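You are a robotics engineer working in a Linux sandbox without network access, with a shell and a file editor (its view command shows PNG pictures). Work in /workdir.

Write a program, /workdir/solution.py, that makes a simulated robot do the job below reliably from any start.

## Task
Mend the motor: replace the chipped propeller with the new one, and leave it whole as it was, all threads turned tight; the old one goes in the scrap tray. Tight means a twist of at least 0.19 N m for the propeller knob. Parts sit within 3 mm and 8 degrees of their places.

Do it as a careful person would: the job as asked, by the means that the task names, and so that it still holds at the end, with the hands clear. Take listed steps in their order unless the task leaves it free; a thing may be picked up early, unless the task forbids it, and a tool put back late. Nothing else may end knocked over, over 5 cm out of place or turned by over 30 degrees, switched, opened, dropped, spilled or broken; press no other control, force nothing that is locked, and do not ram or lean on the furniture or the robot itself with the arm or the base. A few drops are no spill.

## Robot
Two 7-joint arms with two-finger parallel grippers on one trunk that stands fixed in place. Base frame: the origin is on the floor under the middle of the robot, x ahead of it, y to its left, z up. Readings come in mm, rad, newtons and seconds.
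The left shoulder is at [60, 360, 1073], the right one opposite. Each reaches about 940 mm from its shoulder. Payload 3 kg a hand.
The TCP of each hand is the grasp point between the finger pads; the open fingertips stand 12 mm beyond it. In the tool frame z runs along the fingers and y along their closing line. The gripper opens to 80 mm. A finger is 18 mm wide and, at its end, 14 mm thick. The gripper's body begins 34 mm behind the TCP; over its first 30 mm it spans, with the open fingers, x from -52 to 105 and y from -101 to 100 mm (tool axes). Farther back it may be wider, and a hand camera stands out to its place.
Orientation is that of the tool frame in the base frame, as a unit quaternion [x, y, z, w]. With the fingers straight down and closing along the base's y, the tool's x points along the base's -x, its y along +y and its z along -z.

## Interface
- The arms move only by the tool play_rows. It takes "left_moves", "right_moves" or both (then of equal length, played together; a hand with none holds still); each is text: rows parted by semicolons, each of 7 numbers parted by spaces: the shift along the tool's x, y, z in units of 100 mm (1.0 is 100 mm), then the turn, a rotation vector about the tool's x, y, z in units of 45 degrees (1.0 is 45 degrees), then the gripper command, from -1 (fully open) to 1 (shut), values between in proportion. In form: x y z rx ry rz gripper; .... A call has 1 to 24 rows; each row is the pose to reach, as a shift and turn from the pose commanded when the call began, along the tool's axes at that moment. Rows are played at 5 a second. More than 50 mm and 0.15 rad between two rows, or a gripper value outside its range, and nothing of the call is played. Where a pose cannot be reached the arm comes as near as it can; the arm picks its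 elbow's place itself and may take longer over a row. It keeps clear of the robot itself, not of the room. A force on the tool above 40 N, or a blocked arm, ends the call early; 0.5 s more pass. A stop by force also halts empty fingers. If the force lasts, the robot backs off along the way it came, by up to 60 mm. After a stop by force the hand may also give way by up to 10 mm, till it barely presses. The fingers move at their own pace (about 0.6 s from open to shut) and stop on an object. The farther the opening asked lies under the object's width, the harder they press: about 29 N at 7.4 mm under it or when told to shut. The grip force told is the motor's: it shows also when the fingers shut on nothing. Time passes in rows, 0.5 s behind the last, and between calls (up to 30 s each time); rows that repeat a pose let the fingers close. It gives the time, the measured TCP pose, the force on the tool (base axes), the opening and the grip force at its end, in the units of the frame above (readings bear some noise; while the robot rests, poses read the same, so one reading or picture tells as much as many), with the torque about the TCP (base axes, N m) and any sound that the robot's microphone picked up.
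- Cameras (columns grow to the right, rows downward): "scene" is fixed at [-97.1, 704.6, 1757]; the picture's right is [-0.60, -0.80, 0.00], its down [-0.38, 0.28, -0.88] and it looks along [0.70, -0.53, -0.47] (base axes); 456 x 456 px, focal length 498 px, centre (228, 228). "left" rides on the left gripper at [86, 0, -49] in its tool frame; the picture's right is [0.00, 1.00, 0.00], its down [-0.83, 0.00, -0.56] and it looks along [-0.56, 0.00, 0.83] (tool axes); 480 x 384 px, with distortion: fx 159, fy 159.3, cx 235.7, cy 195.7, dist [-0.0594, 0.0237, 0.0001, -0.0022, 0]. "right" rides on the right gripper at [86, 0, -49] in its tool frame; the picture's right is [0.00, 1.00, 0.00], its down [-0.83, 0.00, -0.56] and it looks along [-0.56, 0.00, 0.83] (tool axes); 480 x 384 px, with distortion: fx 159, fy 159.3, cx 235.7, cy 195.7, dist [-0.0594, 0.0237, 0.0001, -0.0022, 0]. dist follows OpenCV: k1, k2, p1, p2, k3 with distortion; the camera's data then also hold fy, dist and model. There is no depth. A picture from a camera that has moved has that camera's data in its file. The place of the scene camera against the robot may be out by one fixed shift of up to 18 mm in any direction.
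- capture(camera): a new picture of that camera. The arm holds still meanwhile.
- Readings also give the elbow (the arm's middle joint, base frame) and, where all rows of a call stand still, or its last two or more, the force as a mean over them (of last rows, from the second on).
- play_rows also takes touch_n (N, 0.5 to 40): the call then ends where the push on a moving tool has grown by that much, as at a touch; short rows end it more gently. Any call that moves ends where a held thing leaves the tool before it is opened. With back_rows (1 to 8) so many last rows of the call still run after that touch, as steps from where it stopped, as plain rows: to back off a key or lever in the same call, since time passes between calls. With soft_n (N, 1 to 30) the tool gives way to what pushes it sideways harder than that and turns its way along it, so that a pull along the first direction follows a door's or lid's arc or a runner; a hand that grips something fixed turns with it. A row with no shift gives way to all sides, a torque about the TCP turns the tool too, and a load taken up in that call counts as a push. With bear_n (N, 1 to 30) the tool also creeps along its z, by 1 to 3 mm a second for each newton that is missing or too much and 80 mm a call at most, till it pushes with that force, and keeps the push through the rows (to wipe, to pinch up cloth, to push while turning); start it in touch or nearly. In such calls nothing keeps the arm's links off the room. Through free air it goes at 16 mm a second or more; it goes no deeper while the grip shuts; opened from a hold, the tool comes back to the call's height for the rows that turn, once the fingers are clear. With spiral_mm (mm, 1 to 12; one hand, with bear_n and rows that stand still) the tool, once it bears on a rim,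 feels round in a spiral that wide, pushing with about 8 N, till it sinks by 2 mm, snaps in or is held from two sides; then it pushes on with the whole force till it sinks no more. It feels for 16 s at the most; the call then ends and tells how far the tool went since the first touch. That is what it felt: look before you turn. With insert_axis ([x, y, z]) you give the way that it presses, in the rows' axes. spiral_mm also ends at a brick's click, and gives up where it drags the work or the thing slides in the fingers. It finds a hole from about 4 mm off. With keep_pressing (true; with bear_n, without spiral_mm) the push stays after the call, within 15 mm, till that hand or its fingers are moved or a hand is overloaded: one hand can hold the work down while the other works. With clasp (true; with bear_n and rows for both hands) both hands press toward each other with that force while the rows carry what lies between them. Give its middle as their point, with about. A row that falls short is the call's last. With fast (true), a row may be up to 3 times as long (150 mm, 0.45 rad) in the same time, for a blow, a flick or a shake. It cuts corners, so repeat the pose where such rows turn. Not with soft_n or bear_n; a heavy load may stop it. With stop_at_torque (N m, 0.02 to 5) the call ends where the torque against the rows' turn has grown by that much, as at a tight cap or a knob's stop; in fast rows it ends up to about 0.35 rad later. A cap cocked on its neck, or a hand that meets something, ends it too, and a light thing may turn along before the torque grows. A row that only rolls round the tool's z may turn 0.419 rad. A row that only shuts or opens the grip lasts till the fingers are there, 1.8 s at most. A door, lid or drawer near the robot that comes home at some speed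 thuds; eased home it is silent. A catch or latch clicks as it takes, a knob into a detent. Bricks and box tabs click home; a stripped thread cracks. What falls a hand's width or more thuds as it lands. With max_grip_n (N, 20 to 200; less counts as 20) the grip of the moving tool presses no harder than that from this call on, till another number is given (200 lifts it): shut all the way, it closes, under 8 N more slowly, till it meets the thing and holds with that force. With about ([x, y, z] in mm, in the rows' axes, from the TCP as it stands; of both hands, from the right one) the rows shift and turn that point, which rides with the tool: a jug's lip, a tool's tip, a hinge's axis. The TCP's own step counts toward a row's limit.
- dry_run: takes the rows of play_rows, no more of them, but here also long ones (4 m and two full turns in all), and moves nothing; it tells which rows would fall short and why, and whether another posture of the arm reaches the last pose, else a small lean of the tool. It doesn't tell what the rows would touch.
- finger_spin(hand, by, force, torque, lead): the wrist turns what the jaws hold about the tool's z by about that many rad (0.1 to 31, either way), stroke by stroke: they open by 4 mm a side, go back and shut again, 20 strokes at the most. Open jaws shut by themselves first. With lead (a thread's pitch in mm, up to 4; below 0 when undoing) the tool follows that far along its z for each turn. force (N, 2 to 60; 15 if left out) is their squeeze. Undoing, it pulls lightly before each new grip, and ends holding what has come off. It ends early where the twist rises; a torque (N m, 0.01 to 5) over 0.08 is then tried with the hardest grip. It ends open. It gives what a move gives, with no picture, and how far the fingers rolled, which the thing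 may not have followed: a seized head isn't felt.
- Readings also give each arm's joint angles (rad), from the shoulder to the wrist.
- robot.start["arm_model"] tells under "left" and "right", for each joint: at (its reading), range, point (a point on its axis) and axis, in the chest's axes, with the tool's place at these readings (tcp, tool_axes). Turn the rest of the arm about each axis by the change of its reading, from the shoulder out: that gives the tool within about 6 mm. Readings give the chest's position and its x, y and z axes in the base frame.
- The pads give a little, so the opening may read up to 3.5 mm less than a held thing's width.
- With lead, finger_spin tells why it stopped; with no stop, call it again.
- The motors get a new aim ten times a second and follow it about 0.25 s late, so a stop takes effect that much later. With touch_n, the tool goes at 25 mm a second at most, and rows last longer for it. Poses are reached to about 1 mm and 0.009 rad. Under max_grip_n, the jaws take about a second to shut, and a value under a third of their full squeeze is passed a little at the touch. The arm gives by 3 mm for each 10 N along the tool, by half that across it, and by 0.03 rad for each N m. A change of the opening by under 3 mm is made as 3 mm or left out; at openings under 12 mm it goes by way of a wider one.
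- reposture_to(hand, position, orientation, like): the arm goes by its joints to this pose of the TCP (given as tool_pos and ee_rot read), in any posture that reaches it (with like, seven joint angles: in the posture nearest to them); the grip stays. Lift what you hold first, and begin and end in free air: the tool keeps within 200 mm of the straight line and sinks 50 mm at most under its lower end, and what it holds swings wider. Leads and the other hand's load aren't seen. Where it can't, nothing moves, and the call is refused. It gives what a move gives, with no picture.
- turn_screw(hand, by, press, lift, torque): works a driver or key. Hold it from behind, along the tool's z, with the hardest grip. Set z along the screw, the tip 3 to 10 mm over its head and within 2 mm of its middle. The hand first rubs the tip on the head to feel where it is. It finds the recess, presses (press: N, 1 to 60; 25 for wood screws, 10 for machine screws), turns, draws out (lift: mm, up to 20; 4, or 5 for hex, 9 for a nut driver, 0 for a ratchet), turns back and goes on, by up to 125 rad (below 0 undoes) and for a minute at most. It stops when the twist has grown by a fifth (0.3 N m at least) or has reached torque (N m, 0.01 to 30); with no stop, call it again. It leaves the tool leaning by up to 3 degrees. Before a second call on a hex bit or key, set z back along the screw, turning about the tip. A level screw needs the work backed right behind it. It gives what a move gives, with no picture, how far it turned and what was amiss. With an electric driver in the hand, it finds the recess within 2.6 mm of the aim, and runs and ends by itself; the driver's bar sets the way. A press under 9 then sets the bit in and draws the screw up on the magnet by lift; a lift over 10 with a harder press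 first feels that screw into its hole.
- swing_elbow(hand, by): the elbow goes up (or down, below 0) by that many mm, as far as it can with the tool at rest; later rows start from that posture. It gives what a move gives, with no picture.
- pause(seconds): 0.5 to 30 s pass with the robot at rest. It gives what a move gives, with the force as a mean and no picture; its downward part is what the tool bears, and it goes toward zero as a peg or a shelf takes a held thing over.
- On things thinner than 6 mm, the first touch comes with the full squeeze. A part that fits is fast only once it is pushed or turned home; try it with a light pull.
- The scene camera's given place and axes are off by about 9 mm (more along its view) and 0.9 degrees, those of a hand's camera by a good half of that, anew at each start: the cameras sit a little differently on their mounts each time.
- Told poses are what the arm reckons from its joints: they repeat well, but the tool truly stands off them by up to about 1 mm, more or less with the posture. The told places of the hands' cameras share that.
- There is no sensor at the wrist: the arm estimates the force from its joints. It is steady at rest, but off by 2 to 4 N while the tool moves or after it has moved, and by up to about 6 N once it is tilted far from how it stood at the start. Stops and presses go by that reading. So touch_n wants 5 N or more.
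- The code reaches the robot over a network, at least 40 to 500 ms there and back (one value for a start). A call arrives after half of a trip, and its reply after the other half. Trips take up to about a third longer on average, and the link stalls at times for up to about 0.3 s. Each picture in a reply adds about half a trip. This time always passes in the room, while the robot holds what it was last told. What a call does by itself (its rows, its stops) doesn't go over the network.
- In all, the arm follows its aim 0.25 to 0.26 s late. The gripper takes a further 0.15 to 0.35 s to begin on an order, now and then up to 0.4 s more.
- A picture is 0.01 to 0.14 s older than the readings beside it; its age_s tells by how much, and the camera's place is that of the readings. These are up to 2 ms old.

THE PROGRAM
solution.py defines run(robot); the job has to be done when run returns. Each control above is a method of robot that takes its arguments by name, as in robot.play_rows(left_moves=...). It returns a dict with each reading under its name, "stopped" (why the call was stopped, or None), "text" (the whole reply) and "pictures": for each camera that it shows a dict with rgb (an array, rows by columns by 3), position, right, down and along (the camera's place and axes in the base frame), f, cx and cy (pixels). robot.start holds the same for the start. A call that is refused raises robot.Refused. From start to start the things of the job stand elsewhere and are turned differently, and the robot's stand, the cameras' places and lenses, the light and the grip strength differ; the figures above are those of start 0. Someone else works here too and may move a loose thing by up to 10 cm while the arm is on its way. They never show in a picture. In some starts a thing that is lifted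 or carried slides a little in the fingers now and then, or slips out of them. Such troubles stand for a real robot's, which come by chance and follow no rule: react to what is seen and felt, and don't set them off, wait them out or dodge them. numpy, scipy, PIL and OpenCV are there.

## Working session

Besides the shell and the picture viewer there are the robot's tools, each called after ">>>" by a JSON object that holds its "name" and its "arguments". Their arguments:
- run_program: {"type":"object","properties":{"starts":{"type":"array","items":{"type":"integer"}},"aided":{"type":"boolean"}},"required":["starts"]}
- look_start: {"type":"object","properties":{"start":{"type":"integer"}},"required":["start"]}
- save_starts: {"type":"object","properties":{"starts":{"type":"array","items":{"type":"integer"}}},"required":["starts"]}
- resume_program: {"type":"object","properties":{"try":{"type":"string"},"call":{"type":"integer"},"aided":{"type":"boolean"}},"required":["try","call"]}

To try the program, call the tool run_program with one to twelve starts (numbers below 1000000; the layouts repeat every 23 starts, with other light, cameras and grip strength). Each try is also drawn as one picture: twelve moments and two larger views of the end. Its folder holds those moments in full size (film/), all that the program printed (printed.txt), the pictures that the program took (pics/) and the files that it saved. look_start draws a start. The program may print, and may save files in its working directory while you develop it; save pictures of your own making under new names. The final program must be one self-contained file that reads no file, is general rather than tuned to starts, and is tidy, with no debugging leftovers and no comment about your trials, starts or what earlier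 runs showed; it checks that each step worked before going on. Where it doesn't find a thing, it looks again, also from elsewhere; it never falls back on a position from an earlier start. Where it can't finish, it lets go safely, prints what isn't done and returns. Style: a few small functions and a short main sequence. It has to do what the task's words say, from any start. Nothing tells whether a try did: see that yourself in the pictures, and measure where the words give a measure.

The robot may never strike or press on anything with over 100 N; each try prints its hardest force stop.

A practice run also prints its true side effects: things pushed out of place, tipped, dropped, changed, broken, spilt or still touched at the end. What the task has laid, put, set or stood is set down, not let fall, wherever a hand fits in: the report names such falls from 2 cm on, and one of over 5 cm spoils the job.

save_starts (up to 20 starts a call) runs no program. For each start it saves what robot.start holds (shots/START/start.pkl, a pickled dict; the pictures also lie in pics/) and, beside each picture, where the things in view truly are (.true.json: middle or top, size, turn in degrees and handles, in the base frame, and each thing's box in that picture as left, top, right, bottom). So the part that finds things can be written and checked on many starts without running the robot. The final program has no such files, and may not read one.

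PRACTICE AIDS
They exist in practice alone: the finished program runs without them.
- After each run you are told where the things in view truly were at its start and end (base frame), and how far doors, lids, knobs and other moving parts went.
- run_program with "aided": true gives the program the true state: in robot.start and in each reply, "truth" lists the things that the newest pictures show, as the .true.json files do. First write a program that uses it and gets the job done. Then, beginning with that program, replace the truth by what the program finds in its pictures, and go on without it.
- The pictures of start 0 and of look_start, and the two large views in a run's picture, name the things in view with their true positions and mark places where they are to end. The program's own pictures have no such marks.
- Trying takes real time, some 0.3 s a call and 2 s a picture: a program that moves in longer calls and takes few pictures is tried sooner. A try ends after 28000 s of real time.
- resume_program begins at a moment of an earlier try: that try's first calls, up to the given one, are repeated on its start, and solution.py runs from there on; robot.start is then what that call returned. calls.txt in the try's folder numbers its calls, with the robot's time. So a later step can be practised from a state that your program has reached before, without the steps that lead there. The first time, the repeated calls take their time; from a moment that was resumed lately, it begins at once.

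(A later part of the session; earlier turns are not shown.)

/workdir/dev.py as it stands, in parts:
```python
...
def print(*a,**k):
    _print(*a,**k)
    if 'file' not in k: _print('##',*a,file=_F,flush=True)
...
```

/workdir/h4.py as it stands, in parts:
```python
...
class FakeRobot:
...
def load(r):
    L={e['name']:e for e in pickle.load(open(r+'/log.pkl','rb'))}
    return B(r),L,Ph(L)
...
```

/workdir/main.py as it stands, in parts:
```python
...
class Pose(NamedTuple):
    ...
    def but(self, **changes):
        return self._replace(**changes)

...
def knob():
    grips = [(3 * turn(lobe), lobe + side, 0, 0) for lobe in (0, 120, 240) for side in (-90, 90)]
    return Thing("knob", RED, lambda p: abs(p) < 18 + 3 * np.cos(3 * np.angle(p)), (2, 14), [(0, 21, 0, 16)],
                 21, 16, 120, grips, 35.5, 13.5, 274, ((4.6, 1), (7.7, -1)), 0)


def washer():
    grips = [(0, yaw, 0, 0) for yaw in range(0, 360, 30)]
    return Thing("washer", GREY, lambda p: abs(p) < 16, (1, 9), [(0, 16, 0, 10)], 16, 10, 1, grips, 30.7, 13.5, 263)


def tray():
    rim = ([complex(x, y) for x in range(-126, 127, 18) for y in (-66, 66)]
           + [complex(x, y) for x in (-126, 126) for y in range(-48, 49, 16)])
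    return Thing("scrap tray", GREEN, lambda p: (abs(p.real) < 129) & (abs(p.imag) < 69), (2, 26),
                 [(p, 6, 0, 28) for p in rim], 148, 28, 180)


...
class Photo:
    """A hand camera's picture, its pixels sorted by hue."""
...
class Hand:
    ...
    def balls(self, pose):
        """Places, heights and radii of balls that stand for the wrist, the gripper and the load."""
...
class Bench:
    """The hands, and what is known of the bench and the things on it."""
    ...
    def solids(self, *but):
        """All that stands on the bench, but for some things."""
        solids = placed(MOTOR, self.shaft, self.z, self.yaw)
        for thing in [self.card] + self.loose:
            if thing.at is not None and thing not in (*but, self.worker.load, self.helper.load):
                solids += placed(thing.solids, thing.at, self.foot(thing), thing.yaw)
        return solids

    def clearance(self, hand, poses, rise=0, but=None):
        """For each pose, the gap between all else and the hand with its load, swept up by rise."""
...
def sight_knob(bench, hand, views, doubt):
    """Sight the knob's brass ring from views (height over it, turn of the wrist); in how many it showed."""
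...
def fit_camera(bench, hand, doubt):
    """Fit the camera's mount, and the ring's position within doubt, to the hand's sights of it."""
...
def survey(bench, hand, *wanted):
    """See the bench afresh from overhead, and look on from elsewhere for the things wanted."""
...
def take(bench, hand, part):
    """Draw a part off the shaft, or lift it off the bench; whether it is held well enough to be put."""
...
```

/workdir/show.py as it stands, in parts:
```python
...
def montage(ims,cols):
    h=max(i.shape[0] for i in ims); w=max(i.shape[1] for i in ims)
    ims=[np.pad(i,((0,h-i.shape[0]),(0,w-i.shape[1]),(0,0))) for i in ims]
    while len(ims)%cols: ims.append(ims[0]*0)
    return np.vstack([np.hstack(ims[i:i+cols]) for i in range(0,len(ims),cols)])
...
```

```bash
cd /workdir && sed -n 76,128p runs/049_start171/calls.txt | tr '\n' ';'; echo; ls runs/049_start171/pics/*.png | xargs -n1 basename | tr '\n' ' '; echo; ls runs/049_start163/pics/*.png | xargs -n1 basename | tr '\n' ' '; echo; grep -n capture runs/049_start163/calls.txt | awk -F: '{print $2}' | tr '\n' ';'; cat show.py; cat sJ.py; cat dev.py
```

```text
76 357.1 s play_rows;77 360.0 s play_rows;78 361.9 s play_rows;79 362.1 s capture;80 364.9 s play_rows;81 365.2 s capture;82 373.5 s play_rows;83 373.7 s capture;84 381.0 s play_rows;85 381.1 s capture;86 391.6 s play_rows;87 391.8 s capture;88 395.0 s play_rows;89 396.6 s play_rows;90 400.4 s play_rows;91 402.1 s play_rows;92 403.6 s play_rows;93 405.9 s play_rows;94 411.0 s play_rows;95 413.2 s play_rows;96 414.7 s play_rows;97 414.9 s capture;98 417.7 s play_rows;99 417.9 s capture;100 425.7 s play_rows;101 425.9 s capture;102 433.1 s play_rows;103 433.3 s capture;104 444.2 s play_rows;105 444.4 s capture;106 447.4 s play_rows;107 449.0 s play_rows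;108 452.1 s play_rows;109 453.7 s play_rows;110 455.2 s play_rows;111 457.6 s play_rows;112 462.8 s play_rows;113 464.9 s play_rows;114 466.4 s play_rows;115 466.6 s capture;116 469.5 s play_rows;117 469.7 s capture;118 477.4 s play_rows;119 477.5 s capture;120 484.9 s play_rows;121 485.1 s capture;122 492.7 s play_rows;123 492.9 s capture;124 501.6 s play_rows;125 501.8 s capture;126 513.1 s play_rows;127 513.3 s capture;128 528.9 s play_rows;
000_left.png 000_right.png 000_scene.png 003_left.png 004_right.png 008_left.png 011_left.png 014_left.png 016_left.png 018_left.png 026_right.png 028_right.png 031_right.png 033_right.png 043_right.png 046_right.png 050_right.png 053_right.png 056_right.png 058_right.png 061_right.png 100_right.png 102_right.png 104_right.png 107_right.png 109_right.png 120_right.png 122_right.png 125_right.png 127_right.png 129_right.png 140_right.png 142_right.png 145_right.png 147_right.png 149_right.png 151_right.png 154_right.png 
000_left.png 000_right.png 000_scene.png 003_left.png 004_right.png 008_left.png 011_left.png 014_left.png 016_left.png 019_left.png 026_right.png 028_right.png 031_right.png 033_right.png 043_right.png 046_right.png 050_right.png 052_right.png 056_right.png 058_right.png 114_right.png 123_right.png 125_right.png 128_right.png 134_right.png 141_right.png 143_right.png 146_right.png 148_right.png 169_right.png 171_right.png 174_right.png 176_right.png 185_right.png 187_right.png 189_right.png 195_left.png 211_left.png 213_left.png 215_left.png 217_left.png 221_left.png 247_right.png 249_right.png 252_right.png 255_right.png 259_right.png 266_right.png 268_right.png 271_right.png 273_right.png 278_right.png 283_right.png 301_right.png 306_right.png 312_right.png 315_right.png 317_right.png 319_right.png 324_right.png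 328_right.png 344_right.png 350_right.png 354_right.png 370_right.png 387_right.png 
3 3.5 s capture;4 4.0 s capture;7 10.2 s capture;9 13.9 s capture;11 19.4 s capture;13 22.1 s capture;15 24.6 s capture;20 37.1 s capture;22 40.8 s capture;24 44.5 s capture;26 48.3 s capture;34 60.5 s capture;36 64.3 s capture;39 71.3 s capture;41 75.1 s capture;43 106.2 s capture;45 109.5 s capture;92 389.4 s capture;100 406.8 s capture;102 410.1 s capture;105 419.3 s capture;110 427.7 s capture;117 439.7 s capture;119 442.9 s capture;121 452.0 s capture;123 457.2 s capture;143 495.4 s capture;145 498.6 s capture;147 507.7 s capture;149 512.9 s capture;157 535.2 s capture;159 538.4 s capture;161 547.7 s capture;166 563.8 s capture;181 601.9 s capture;183 605.0 s capture;185 612.6 s capture;187 618.5 s capture;190 627.2 s capture;215 689.4 s capture;217 692.7 s capture;219 699.7 s capture;222 706.4 s capture;226 714.4 s capture;233 727.3 s capture;235 730.5 s capture;237 737.7 s capture;239 742.9 s capture;244 751.7 s capture;249 760.1 s capture;266 797.7 s capture;271 805.6 s capture;277 816.5 s capture;279 819.8 s capture;281 829.6 s capture;283 833.5 s capture;288 841.8 s capture;292 848.1 s capture;307 876.3 s capture;313 885.6 s capture;317 894.7 s capture;332 923.4 s capture;347 1098.3 s capture;import sys,pickle,cv2,numpy as np
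# show.py run names... : crop+zoom montage
def montage(ims,cols):
    h=max(i.shape[0] for i in ims); w=max(i.shape[1] for i in ims)
    ims=[np.pad(i,((0,h-i.shape[0]),(0,w-i.shape[1]),(0,0))) for i in ims]
    while len(ims)%cols: ims.append(ims[0]*0)
    return np.vstack([np.hstack(ims[i:i+cols]) for i in range(0,len(ims),cols)])
if __name__=='__main__':
    L=pickle.load(open(sys.argv[1]+'/log.pkl','rb'))
    x0,y0,x1,y1,z,cols=map(float,sys.argv[2].split(','))
    names=sys.argv[3:]
    ims=[]
    for e in L:
        if names and e['name'] not in names: continue
        im=cv2.resize(e['pic']['rgb'][int(y0):int(y1),int(x0):int(x1)],None,fx=z,fy=z,interpolation=cv2.INTER_CUBIC).copy()
        cv2.putText(im,e['name'],(5,20),0,0.7,(255,255,0),2); ims.append(im)
    cv2.imwrite('v/a.png',montage(ims,int(cols))[...,::-1])
from h4 import *
import json
def pic(k,m):
    j=json.load(open(f'runs/046_start148/pics/{k}.json')); j['rgb']=cv2.imread(f'runs/046_start148/pics/{k}.png')[...,::-1]
    return Photo(j,m,False)
b=Bench(FakeRobot(148)); b.z,b.shaft,b.yaw=740,738-29j,2
for h,ks in ((b.hands[1],[26, 28, 31, 33, 43, 46, 50, 52]),(b.hands[0],[8, 11, 14, 16, 18])):
    it=iter(ks); h.move=lambda *a,**k:None; h.look=lambda: pic(f'{next(it):03d}_{h.side}',h.mount)
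    keep=b.shaft,b.z
    n=sight_knob(b,h,[(70,0)]*len(ks),0.5)
    if h.side=='left': b.shaft,b.z=keep; fit_camera(b,h,(1,1,1))
    print(n,b.shaft,b.z,file=sys.stderr)
print(f'''

def run(robot):
    b = Bench(robot)
    b.worker, b.helper = b.helper, b.worker
    b.z, b.shaft, b.yaw, b.lobe = {float(b.z)}, {complex(b.shaft)}, 2.0, -88
    for h, m in zip(b.hands, {[h.mount.tolist() for h in b.hands]}): h.mount[:] = m
    b.tray.at, b.tray.yaw = 666-279j, -113
    b.old.at, b.old.yaw = 667-281j, -109
    b.new.at, b.new.yaw = 775+189j, 106
    b.knob.at, b.washer.at = 589-152j, 590-94j
    b.new.fallen = True
    try:
        survey(b, b.worker, b.new)
        bring(b, b.new, fit_propeller)
        bring(b, b.washer, fit_washer)
        bring(b, b.knob, fit_knob)
        print("all done")
    except (Mishap, Stuck, robot.Refused) as trouble:
        print("Stopped", trouble)
    let_go(b)
''')


# ================= practice logging (not in the final program)
import pickle as _pk, sys as _sys, traceback as _tb, time as _tm
_LOG=[]; _F=open('trace.txt','w'); _T={}; _B=[]
def _p(*a): print(*a,file=_F,flush=True)
def _c(p): return 'None' if p is None else f'({p.real:.1f},{p.imag:.1f})'
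def _tr(name):
    t=[v for k,v in _T.items() if name in k]
    return f"T{t[0].get('centre',t[0].get('top'))} y{t[0]['yaw']} t{t[0].get('tilt')}" if t else ''
class _Proxy:
    def __init__(s,r): s.r=r; s.start=r.start; s.Refused=r.Refused; s.n=0; s.last=r.start
    def __getattr__(s,name):
        def f(**kw):
            rep=getattr(s.r,name)(**kw); s.n+=1
            for t in rep.get('truth') or []: _T[t['name']]=t
            st=[fr.name for fr in _tb.extract_stack() if fr.name in globals() and fr.name[0]!='_' and fr.name not in('run','bring')]
            who='/'.join(st[-2:])
            if name=='dry_run': _p(s.n,who,rep['text']); return rep
            if name=='capture':
                _LOG.append(dict(name=f'{s.n}',who=who,side=kw['camera'],pic=rep['pictures'][kw['camera']],truth=rep.get('truth'),rep={k:v for k,v in s.last.items() if k!='pictures'}))
                _p(s.n,who,'capture',kw['camera']); return rep
            s.last=rep; h=kw.get('hand') or ('left' if 'left_moves' in kw else 'right')
            y,pi,ro=(Rotation.from_quat(rep[h+'_ee_rot'])*Pose(0,0).axes()).as_euler('ZYX',degrees=True)
            ex=[l[:130] for l in rep['text'].split('\n') if not l.startswith(('left_','right_','chest','clock','left joints','right joints','stops so far','head pan'))]
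            ex=['touch' if 'changed by as much' in l else l for l in ex]
            ld=[x.load for x in _B[0].hands if x.side==h][0] if _B else None
            _p(s.n,who,h[0],f"t{rep['clock']:.0f}",rep[h+'_tool_pos'],f"y{y:.1f}"+(f' p{pi:.0f}' if abs(pi)>1.5 else '')+(f' r{ro:.0f}' if abs(ro)>1.5 else ''),'F',rep[h+'_force'],'Tz',rep[h+'_ft_torque'][2],'w',rep[h+'_width'],rep[h+'_grasp_force'],' '.join(f'{k}={v}' for k,v in kw.items() if k in('touch_n','bear_n','spiral_mm','stop_at_torque','torque')),ex or '',_tr(ld.name) if ld else _tr('knob') if name=='finger_spin' else '')
            return rep
        return f
def _wrap(name,say):
    f=globals()[name]
    def _g(*a,**k):
        del _S[:],_SB[:]
        r=f(*a,**k); _p('  >',name,say(r,*a)); return r
    globals()[name]=_g
_S=[]; _SB=[]; _SA=[]
_mo=match_outline
def match_outline(*a,**k):
    r=_mo(*a,**k); _S.append(round(float(r[0]),2)); return r
_mb=match_bore
def match_bore(*a,**k):
    r=_mb(*a,**k); _SA.append(round(float(r[0]),2)); return r
def _st(t): return f'{_c(t.at)} y{t.yaw:.1f}'+' EDGE'*bool(t.on_edge)+' UPSET'*bool(t.upset)+' '+_tr(t.name)
_wrap('locate',lambda r,b,ph,t,near,span,*a:f'{t.name} {r} n{len(ph)} s{span} {_S[1::2]} {_st(t)}')
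_wrap('inspect',lambda r,b,h,t:f'{t.name} {r} bore {_SA[-1-(t is b.knob):]} {_st(t)}')
_wrap('spot_motor',lambda r,b:f'{_c(b.shaft)} {b.z} {b.worker.side} {_tr("chipped")}')
_wrap('sight_knob',lambda r,b,h,*a:f'{h.side} n={r} {_c(b.shaft)} {b.z:.1f} mount {h.mount[:3].round(1)} {np.degrees(h.mount[3:]).round(2)} res {[round(float(np.linalg.norm(project(p.picture,h.mount,b.shaft,b.z+290)-u)),2) for p,u in h.sights]}')
_wrap('find_things',lambda r,b:f'{_c(b.shaft)} z {b.z:.1f} old {b.old.yaw} knob {b.knob.yaw} {_tr("chipped")}')
_wrap('see_hole',lambda r,h:f'bore {_SA[-1]:.2f} offset {_c(r)} {_tr(h.load.name)}')
_wrap('probe',lambda r,b,t,*a:f'{t.name} proud {t.proud:.1f}')
_wrap('hover',lambda r,b,h,t:f'{t.name} {_c(r.at)} y{r.yaw:.0f} p{r.pitch} gap {b.clearance(h,[r],40,but=t)[0]:.0f}')
_bi=Bench.__init__
def _init(s,r): _bi(s,r); _B.append(s)
Bench.__init__=_init
_print=print
def print(*a,**k):
    _print(*a,**k)
    if 'file' not in k: _print('##',*a,file=_F,flush=True)
_run=run
def run(robot):
    try: _run(_Proxy(robot))
    finally:
        b=_B[0]; _p('cpu',_tm.process_time())
        for e in _LOG: e['mount']=([h.mount for h in b.hands if h.side==e['side']]+[np.zeros(6)])[0]
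        _pk.dump(_LOG,open('log.pkl','wb'))
        _pk.dump(dict(z=b.z,shaft=b.shaft,yaw=b.yaw,area=b.area,room=b.room,worker=b.worker.side,mounts=[h.mount for h in b.hands]),open('bench.pkl','wb'))
```

View /workdir/runs/049_start171/film.png

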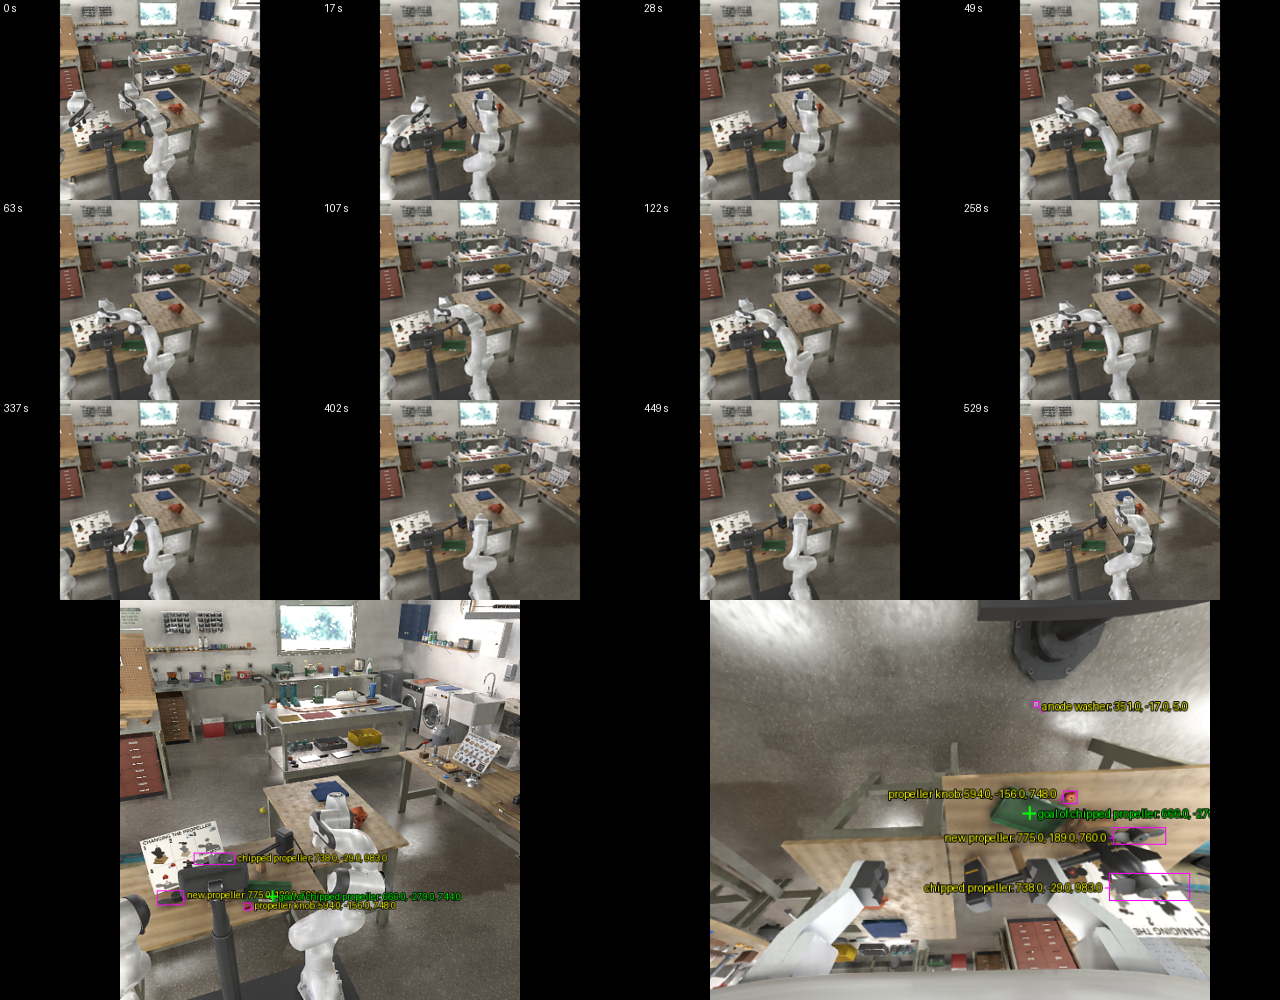

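```bash
cd /workdir && cat > mon.py <<'E'
import sys,cv2,numpy as np
from show import montage
run,cols,z=sys.argv[1],int(sys.argv[2]),float(sys.argv[3])
ims=[]
for k in sys.argv[4:]:
    im=cv2.resize(cv2.imread(f'runs/{run}/pics/{k}.png'),None,fx=z,fy=z,interpolation=cv2.INTER_CUBIC)
    cv2.putText(im,k,(5,20),0,0.7,(0,255,255),2); ims.append(im)
cv2.imwrite('v/a.png',montage(ims,cols))
E
python mon.py 049_start171 3 1 100_right 102_right 104_right 107_right 109_right 129_right
```

```text
(no output)
```

View /workdir/v/a.png

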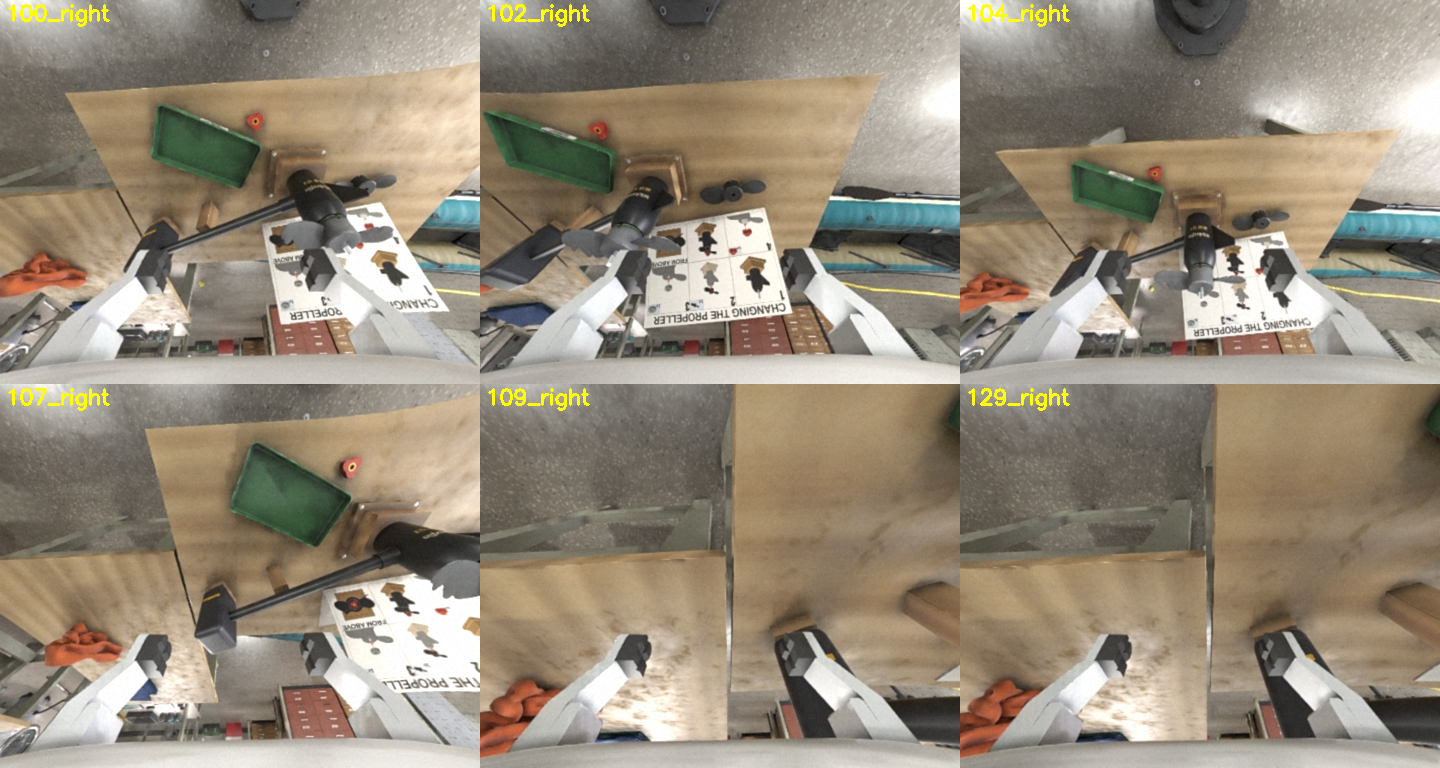

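```bash
cd /workdir && python mon.py 049_start163 3 1 141_right 146_right 148_right 169_right 174_right 176_right 185_right 189_right 195_left; sed -n 108,170p runs/049_start163/calls.txt | tr '\n' ';'
```

```text
108 425.6 s play_rows;109 427.4 s play_rows;110 427.7 s capture;111 429.7 s play_rows;112 432.1 s play_rows;113 433.4 s play_rows;114 435.0 s play_rows;115 437.8 s play_rows;116 439.4 s play_rows;117 439.7 s capture;118 442.7 s play_rows;119 442.9 s capture;120 451.7 s play_rows;121 452.0 s capture;122 456.9 s play_rows;123 457.2 s capture;124 460.2 s play_rows;125 463.6 s play_rows;126 467.3 s play_rows;127 468.5 s play_rows;128 469.5 s play_rows;129 470.5 s play_rows;130 471.5 s play_rows;131 472.9 s play_rows;132 474.4 s play_rows;133 476.5 s play_rows;134 477.8 s play_rows;135 479.4 s play_rows;136 481.4 s play_rows;137 482.6 s play_rows;138 483.6 s play_rows;139 487.4 s play_rows;140 488.6 s play_rows;141 493.6 s play_rows;142 495.1 s play_rows;143 495.4 s capture;144 498.4 s play_rows;145 498.6 s capture;146 507.4 s play_rows;147 507.7 s capture;148 512.6 s play_rows;149 512.9 s capture;150 515.9 s play_rows;151 519.4 s play_rows;152 523.2 s play_rows;153 524.7 s play_rows;154 525.9 s play_rows;155 529.7 s play_rows;156 534.9 s play_rows;157 535.2 s capture;158 538.1 s play_rows;159 538.4 s capture;160 547.5 s play_rows;161 547.7 s capture;162 553.9 s play_rows;163 559.1 s play_rows;164 562.5 s play_rows;165 563.5 s play_rows;166 563.8 s capture;167 567.5 s play_rows;168 568.9 s play_rows;169 572.1 s play_rows;170 573.7 s play_rows;
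```

View /workdir/v/a.png

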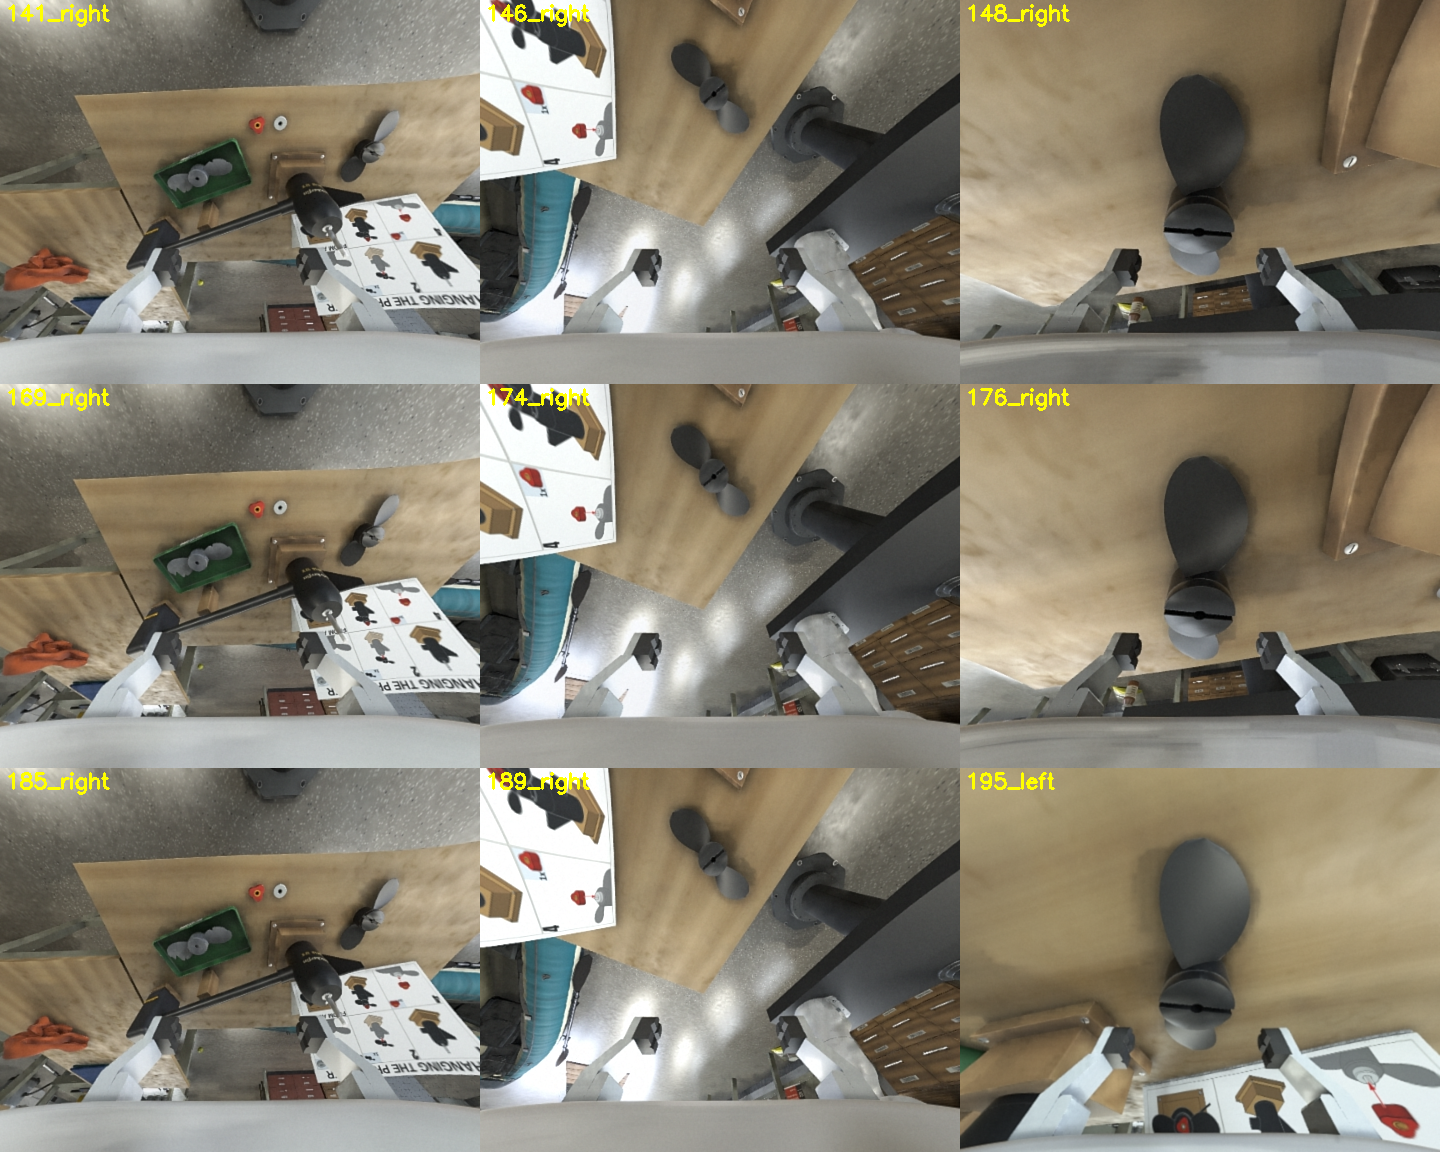

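```bash
cd /workdir && cat > solution.py <<'E'
import pickle
def run(robot):
    print(robot.start["text"])
    pickle.dump({k:v for k,v in robot.start.items()},open('st.pkl','wb'))
    robot.capture(camera="scene"); robot.capture(camera="left"); robot.capture(camera="right")
E
```

```text
(no output)
```

>>> {"name": "resume_program", "arguments": {"try": "049_start163", "call": 133, "aided": true}}

```text
start 163: the program ran to its end; ended at 478 s after 3 calls; force stops 0; side effects: none; picture: runs/051_start163/film.png
truly, at the start (base frame, mm): new propeller middle [621.0, 119.0, 760.0], turned 169.0 degrees; anode washer middle [714.0, -58.0, 1008.0], turned -88.0 degrees; propeller knob middle [714.0, -61.0, 1022.0], turned -88.0 degrees; chipped propeller middle [714.0, -58.0, 983.0], turned -88.0 degrees; scrap tray top [711.0, -328.0, 744.0], turned -68.0 degrees
truly, at the end (base frame, mm): new propeller middle [628.0, 129.0, 760.0], turned 157.0 degrees; anode washer middle [564.0, -121.0, 745.0], turned -147.0 degrees; propeller knob middle [567.0, -181.0, 748.0], turned -101.0 degrees; chipped propeller middle [701.0, -339.0, 764.0], turned -64.0 degrees; scrap tray top [711.0, -328.0, 744.0], turned -68.0 degrees; propeller leaflet middle [917.0, 192.0, 873.0], turned -78.0 degrees
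clock: 476.5
left_tool_pos: [389.6, 550.1, 1205.1]
left_ee_rot: [-0.001, 1.0, -0.002, -0.002]
left_force: [1.3, 2.1, -0.7]
left_ft_torque: [-0.08, 0.02, -0.03]
left_width: 80.0
left_grasp_force: 0.0
left_joint angles: [-0.66, -0.565, 0.105, 2.271, 0.058, 1.436, -0.578]
left_elbow: [-13.9, 291.8, 1384.0]
right_tool_pos: [628.0, 127.8, 809.2]
right_ee_rot: [-0.588, 0.781, 0.124, 0.169]
right_force: [0.7, 4.6, -1.6]
right_ft_torque: [-0.52, -0.14, 0.36]
right_width: 71.2
right_grasp_force: 0.0
right_joint angles: [0.176, 0.976, 0.578, 1.599, -0.456, 0.379, -0.433]
right_elbow: [348.0, -263.0, 1193.0]
right joints allow a turn about the tool's z of: [3.316, -3.491]
chest position: [-0.1, 0.2, 1072.9]
chest axes: [[1.0, 0.0, 0.0001], [0.0, 1.0, -0.0001], [-0.0001, 0.0001, 1.0]]
head pan, tilt: [-0.056, 0.691]
stopped in row 7 (right hand): the force on the tool changed by as much as was asked; the commanded pose now lies on the row's line, as far along as the tool got
```

```bash
cd /workdir && cp main.py solution.py && ls runs/051_start163/pics runs/051_start163/film && python - <<'E'
import cv2,glob,numpy as np
from show import montage
fs=sorted(glob.glob('runs/051_start163/pics/*.png'))[-3:]
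print(fs)
ims=[cv2.resize(cv2.imread(f),None,fx=1.7,fy=1.7,interpolation=cv2.INTER_CUBIC) for f in fs]
cv2.imwrite('v/a.png',montage(ims,2))
E
```

```text
runs/051_start163/film:
00_0s.png
01_19s.png
02_31s.png
03_51s.png
04_64s.png
05_106s.png
06_122s.png
07_309s.png
08_345s.png
09_405s.png
10_452s.png
11_478s.png

runs/051_start163/pics:
161_scene.json
161_scene.png
162_left.json
162_left.png
163_right.json
163_right.png
['runs/051_start163/pics/161_scene.png', 'runs/051_start163/pics/162_left.png', 'runs/051_start163/pics/163_right.png']
```

View /workdir/v/a.png

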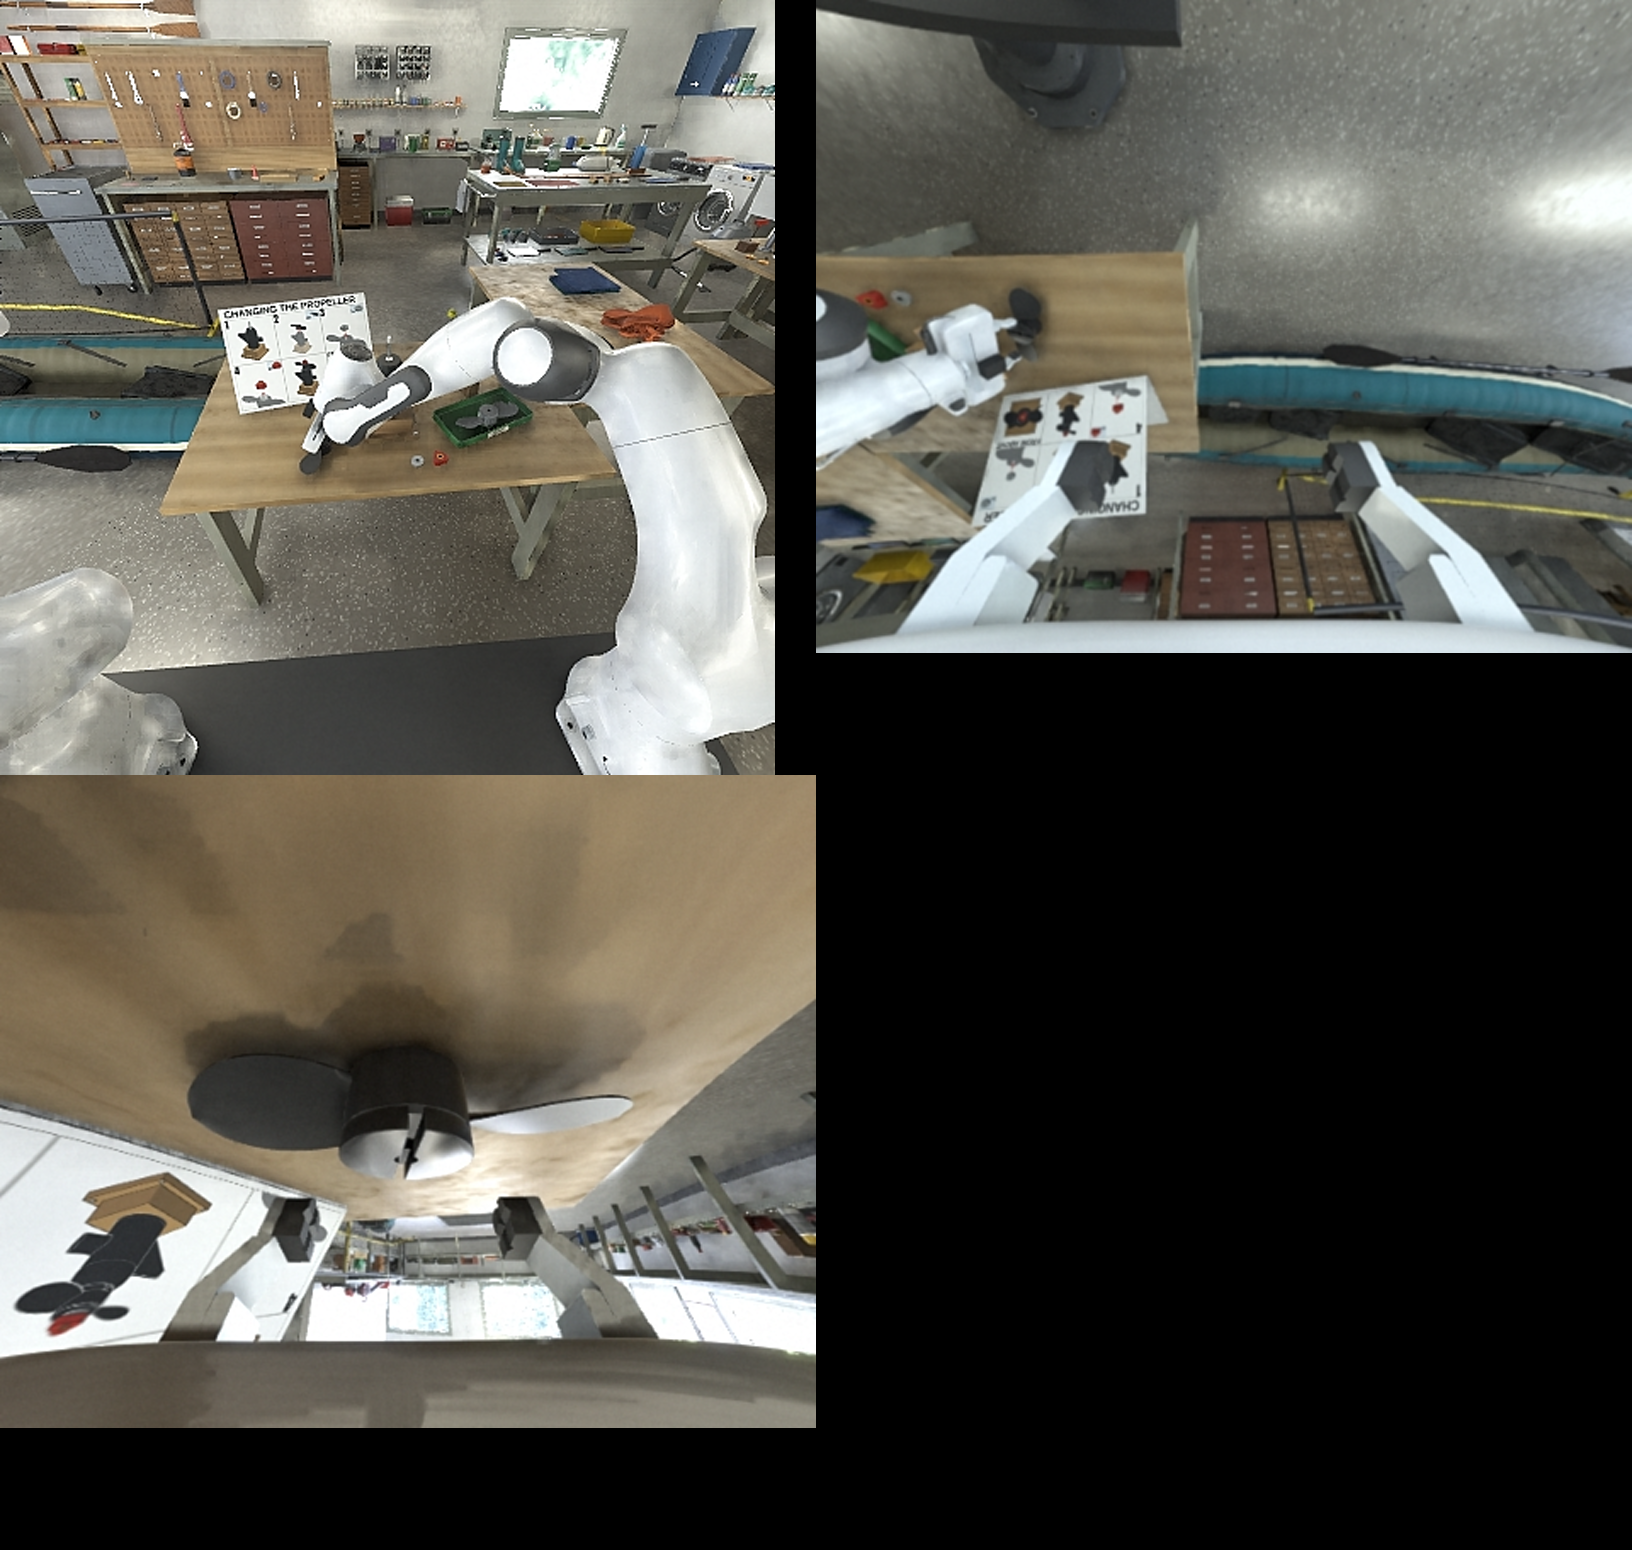

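```bash
cd /workdir && cat h4.py | head -40; cat > sK.py <<'E'
from h4 import *
import pickle
st=pickle.load(open('runs/051_start163/st.pkl','rb'))
s0=pickle.load(open('shots/2/start.pkl','rb'))
am=(st.get('arm_model') or s0['arm_model'])['right']
def fk(q,am):
    R=np.eye(3); t=np.zeros(3); out=[]
    for p,a,q0,qi in zip(am['point'],am['axis'],am['at'],q):
        p,a=np.array(p),np.array(a)
        out.append((R@p+t+[0,0,1073],R@a))
        r=Rotation.from_rotvec(a*(qi-q0)).as_matrix()
        t=t+R@(p-r@p); R=R@r
    return out,R@np.array(am['tcp'])+t+[0,0,1073]
if __name__=='__main__':
    print(am)
    o,tcp=fk(st['right_joint angles'],am)
    for p,a in o: print(p.round(),a.round(2))
    print(tcp)
    b=Bench(FakeRobot(2)); b.z,b.shaft,b.yaw=740,714-58j,2
    h=b.hands[1]; h.reply=st
    P=h.pose; print(P)
    for pose in (P,P.but(z=782)):
        print(b.clearance(h,[pose]))
        at,z,r=h.balls(pose)
        place, girth, foot, top = np.array(b.solids()).T
        for a,zz,rr in zip(at,z.real,r.real):
            aside, over = abs(a - place) - girth.real, np.maximum(zz - top.real, foot.real - zz)
            g=np.hypot(np.maximum(aside, 0), np.maximum(over, 0)) - rr
            if g.min()<45: print(np.round(a),round(zz),rr,g.min().round(),np.round(place[g.argmin()]))
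E
python sK.py
```

```text
import pickle,sys,time,re,glob
from main import *
import main
class FakeRobot:
    def __init__(s,n): s.start=pickle.load(open(f'shots/{n%23}/start.pkl','rb'))
def B(r):
    b=Bench(FakeRobot(int(r.split('start')[1]))); d=pickle.load(open(r+'/bench.pkl','rb'))
    b.z,b.shaft,b.yaw,b.area,b.room=[d[k] for k in 'z shaft yaw area room'.split()]
    if d['worker']=='right': b.worker,b.helper=b.helper,b.worker
    for p in (b.knob,b.washer,b.old): p.at,p.on_shaft=b.shaft,True
    b.old.yaw=b.yaw-90
    return b
class Ph(dict):
    def __init__(s,L): s.L=L
    def __missing__(s,k):
        e=s.L[str(k)]; s[k]=Photo(e['pic'],e['mount'],e['rep'][e['side']+'_grasp_force']>8 and e['rep'][e['side']+'_width']>45); return s[k]
def load(r):
    L={e['name']:e for e in pickle.load(open(r+'/log.pkl','rb'))}
    return B(r),L,Ph(L)
def T(e,name):
    t=[t for t in e['truth'] or [] if name in t['name']]
    if t: c=t[0].get('centre',t[0].get('top')); return complex(*c[:2]),c[2],t[0]['yaw'],t[0].get('tilt')
_mo=main.match_outline; S=[]
def mo(*a,**k):
    r=_mo(*a,**k); S.append(r); return r
main.match_outline=mo
def why(b,hand,pose,rise=0,but=None):
    A=np.array(hand.balls(pose)).T; So=b.solids(but)
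    r=sorted((np.hypot(max(abs(a[0]-s[0])-s[1],0),max(a[1].real-s[3],s[2]-a[1].real-rise,0))-a[2].real,i,j) for i,a in enumerate(A) for j,s in enumerate(So))[0]
    s=So[r[2]]; return round(r[0],1),(WRIST+GRIPPER+['load']*6)[r[1]],np.round((s[0]-b.shaft)/turn(b.yaw)),s[1],round(s[2]-b.z),round(s[3]-b.z)
{'at': [0.02199, -0.19862, -0.02251, 1.79106, -0.00471, 1.54985, 0.00052], 'range': [[-2.86234, 2.86234], [-1.72788, 1.72788], [-2.86234, 2.86234], [0.10472, 3.03687], [-2.86234, 2.86234], [-0.57596, 3.12414], [-3.64774, 2.07694]], 'point': [[60.0, -360.0, 0.0], [60.0, -360.0, 0.0], [-2.3, -361.4, 309.8], [78.5, -361.4, 326.1], [464.2, -361.8, 400.2], [464.2, -361.8, 400.2], [552.2, -361.8, 293.2]], 'axis': [[0.0, 0.0, 1.0], [-0.022, 0.9998, 0.0], [-0.1973, -0.0043, 0.9803], [0.0001, 1.0, 0.0044], [0.9998, 0.0, -0.0216], [0.0, 1.0, -0.0002], [-0.0007, -0.0002, -1.0]], 'slides': [False, False, False, False, False, False, False], 'tcp': [552.1, -361.9, 193.2], 'tool_axes': [[-1.0, 0.0005, 0.0007], [0.0005, 1.0, -0.0002], [-0.0007, -0.0002, -1.0]]}
[  60. -360. 1073.] [0. 0. 1.]
[  60. -360. 1073.] [-0.18  0.98  0.  ]
[ 318. -314. 1250.] [0.82 0.15 0.56]
[ 348. -263. 1193.] [-0.45  0.77  0.45]
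[548. -13. 965.] [ 0.34  0.62 -0.71]
[548. -13. 965.] [-0.77  0.62  0.17]
[616.  89. 900.] [ 0.12  0.39 -0.91]
[627.88952856 127.73981558 809.19210368]
Pose(at=(628+127.8j), z=809.2, yaw=np.float64(74.01890360449119), pitch=-25)
[16.50004127]
(699+83j) 859 26.214285714285715 34.0 (672+25j)
(697+75j) 878 26.214285714285715 20.0 (672+25j)
(673+90j) 861 28.142857142857142 31.0 (672+25j)
(671+82j) 878 28.142857142857142 20.0 (672+25j)
(647+96j) 863 30.071428571428573 39.0 (672+25j)
(645+89j) 878 30.071428571428573 30.0 (672+25j)
(600+29j) 825 30.0 31.0 (677-24j)
(606+52j) 861 28.0 38.0 (672+25j)
(613+77j) 922 50.0 18.0 (672+25j)
(609+61j) 959 50.0 17.0 (672+25j)
(604+44j) 997 50.0 36.0 (672+25j)
[12.49089688]
(699+83j) 832 26.214285714285715 44.0 (680+9j)
(697+75j) 851 26.214285714285715 31.0 (672+25j)
(671+82j) 851 28.142857142857142 30.0 (672+25j)
(645+89j) 851 30.071428571428573 39.0 (672+25j)
(600+29j) 798 30.0 23.0 (667-14j)
(606+52j) 833 28.0 45.0 (677-24j)
(613+77j) 895 50.0 18.0 (672+25j)
(609+61j) 932 50.0 12.0 (672+25j)
(604+44j) 970 50.0 19.0 (672+25j)
```

```bash
cd /workdir && cat > sL.py <<'E'
from h4 import *
import json
def pic(k,m):
    j=json.load(open(f'runs/049_start163/pics/{k}.json')); j['rgb']=cv2.imread(f'runs/049_start163/pics/{k}.png')[...,::-1]
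    return Photo(j,m,False)
b=Bench(FakeRobot(163)); b.z,b.shaft,b.yaw=740,714-58j,2
for h,ks in ((b.hands[1],[26, 28, 31, 33, 43, 46, 50, 52]),(b.hands[0],[8, 11, 14, 16, 19])):
    it=iter(ks); h.move=lambda *a,**k:None; h.look=lambda: pic(f'{next(it):03d}_{h.side}',h.mount)
    keep=b.shaft,b.z
    n=sight_knob(b,h,[(70,0)]*len(ks),0.5)
    if h.side=='left': b.shaft,b.z=keep; fit_camera(b,h,(1,1,1))
    print(n,b.shaft,b.z,file=sys.stderr)
print(f'''

def run(robot):
    b = Bench(robot)
    b.worker, b.helper = b.helper, b.worker
    b.z, b.shaft, b.yaw, b.lobe = {float(b.z)}, {complex(b.shaft)}, 2.0, -88
    for h, m in zip(b.hands, {[h.mount.tolist() for h in b.hands]}): h.mount[:] = m
    b.tray.at, b.tray.yaw = 711-328j, -68
    b.old.at, b.old.yaw = 701-339j, -64
    b.new.at, b.new.yaw = 628+129j, 157
    b.knob.at, b.washer.at = 567-181j, 564-121j
    b.new.fallen = True
    try:
        survey(b, b.worker, b.new)
        take(b, b.worker, b.new)
    except (Mishap, Stuck, robot.Refused) as trouble:
        print("Stopped", trouble)
''')
E
python sL.py > x10.py && sed -e "s/'w',rep\[h+'_width'\]/'T',rep[h+'_ft_torque'],'q',rep[h+'_joint angles'],'w',rep[h+'_width']/" dev.py > dev2.py && cat main.py x10.py dev2.py > solution.py
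```

```text
8 (713.4872363634532-57.79033445945597j) 739.7191572387321
5 (713.4872363634532-57.79033445945597j) 739.7191572387321
```

>>> {"name": "resume_program", "arguments": {"try": "049_start163", "call": 141, "aided": true}}

```text
start 163: the program ran to its end; ended at 533 s after 19 calls; force stops 0; side effects: none; picture: runs/052_start163/film.png
truly, at the start (base frame, mm): new propeller middle [621.0, 119.0, 760.0], turned 169.0 degrees; anode washer middle [714.0, -58.0, 1008.0], turned -88.0 degrees; propeller knob middle [714.0, -61.0, 1022.0], turned -88.0 degrees; chipped propeller middle [714.0, -58.0, 983.0], turned -88.0 degrees; scrap tray top [711.0, -328.0, 744.0], turned -68.0 degrees
truly, at the end (base frame, mm): new propeller middle [628.0, 129.0, 760.0], turned 157.0 degrees; anode washer middle [564.0, -121.0, 745.0], turned -147.0 degrees; propeller knob middle [567.0, -181.0, 748.0], turned -101.0 degrees; chipped propeller middle [701.0, -339.0, 764.0], turned -64.0 degrees; scrap tray top [711.0, -328.0, 744.0], turned -68.0 degrees; propeller leaflet middle [917.0, 192.0, 873.0], turned -78.0 degrees
Stopped the fingers missed the new propeller
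```

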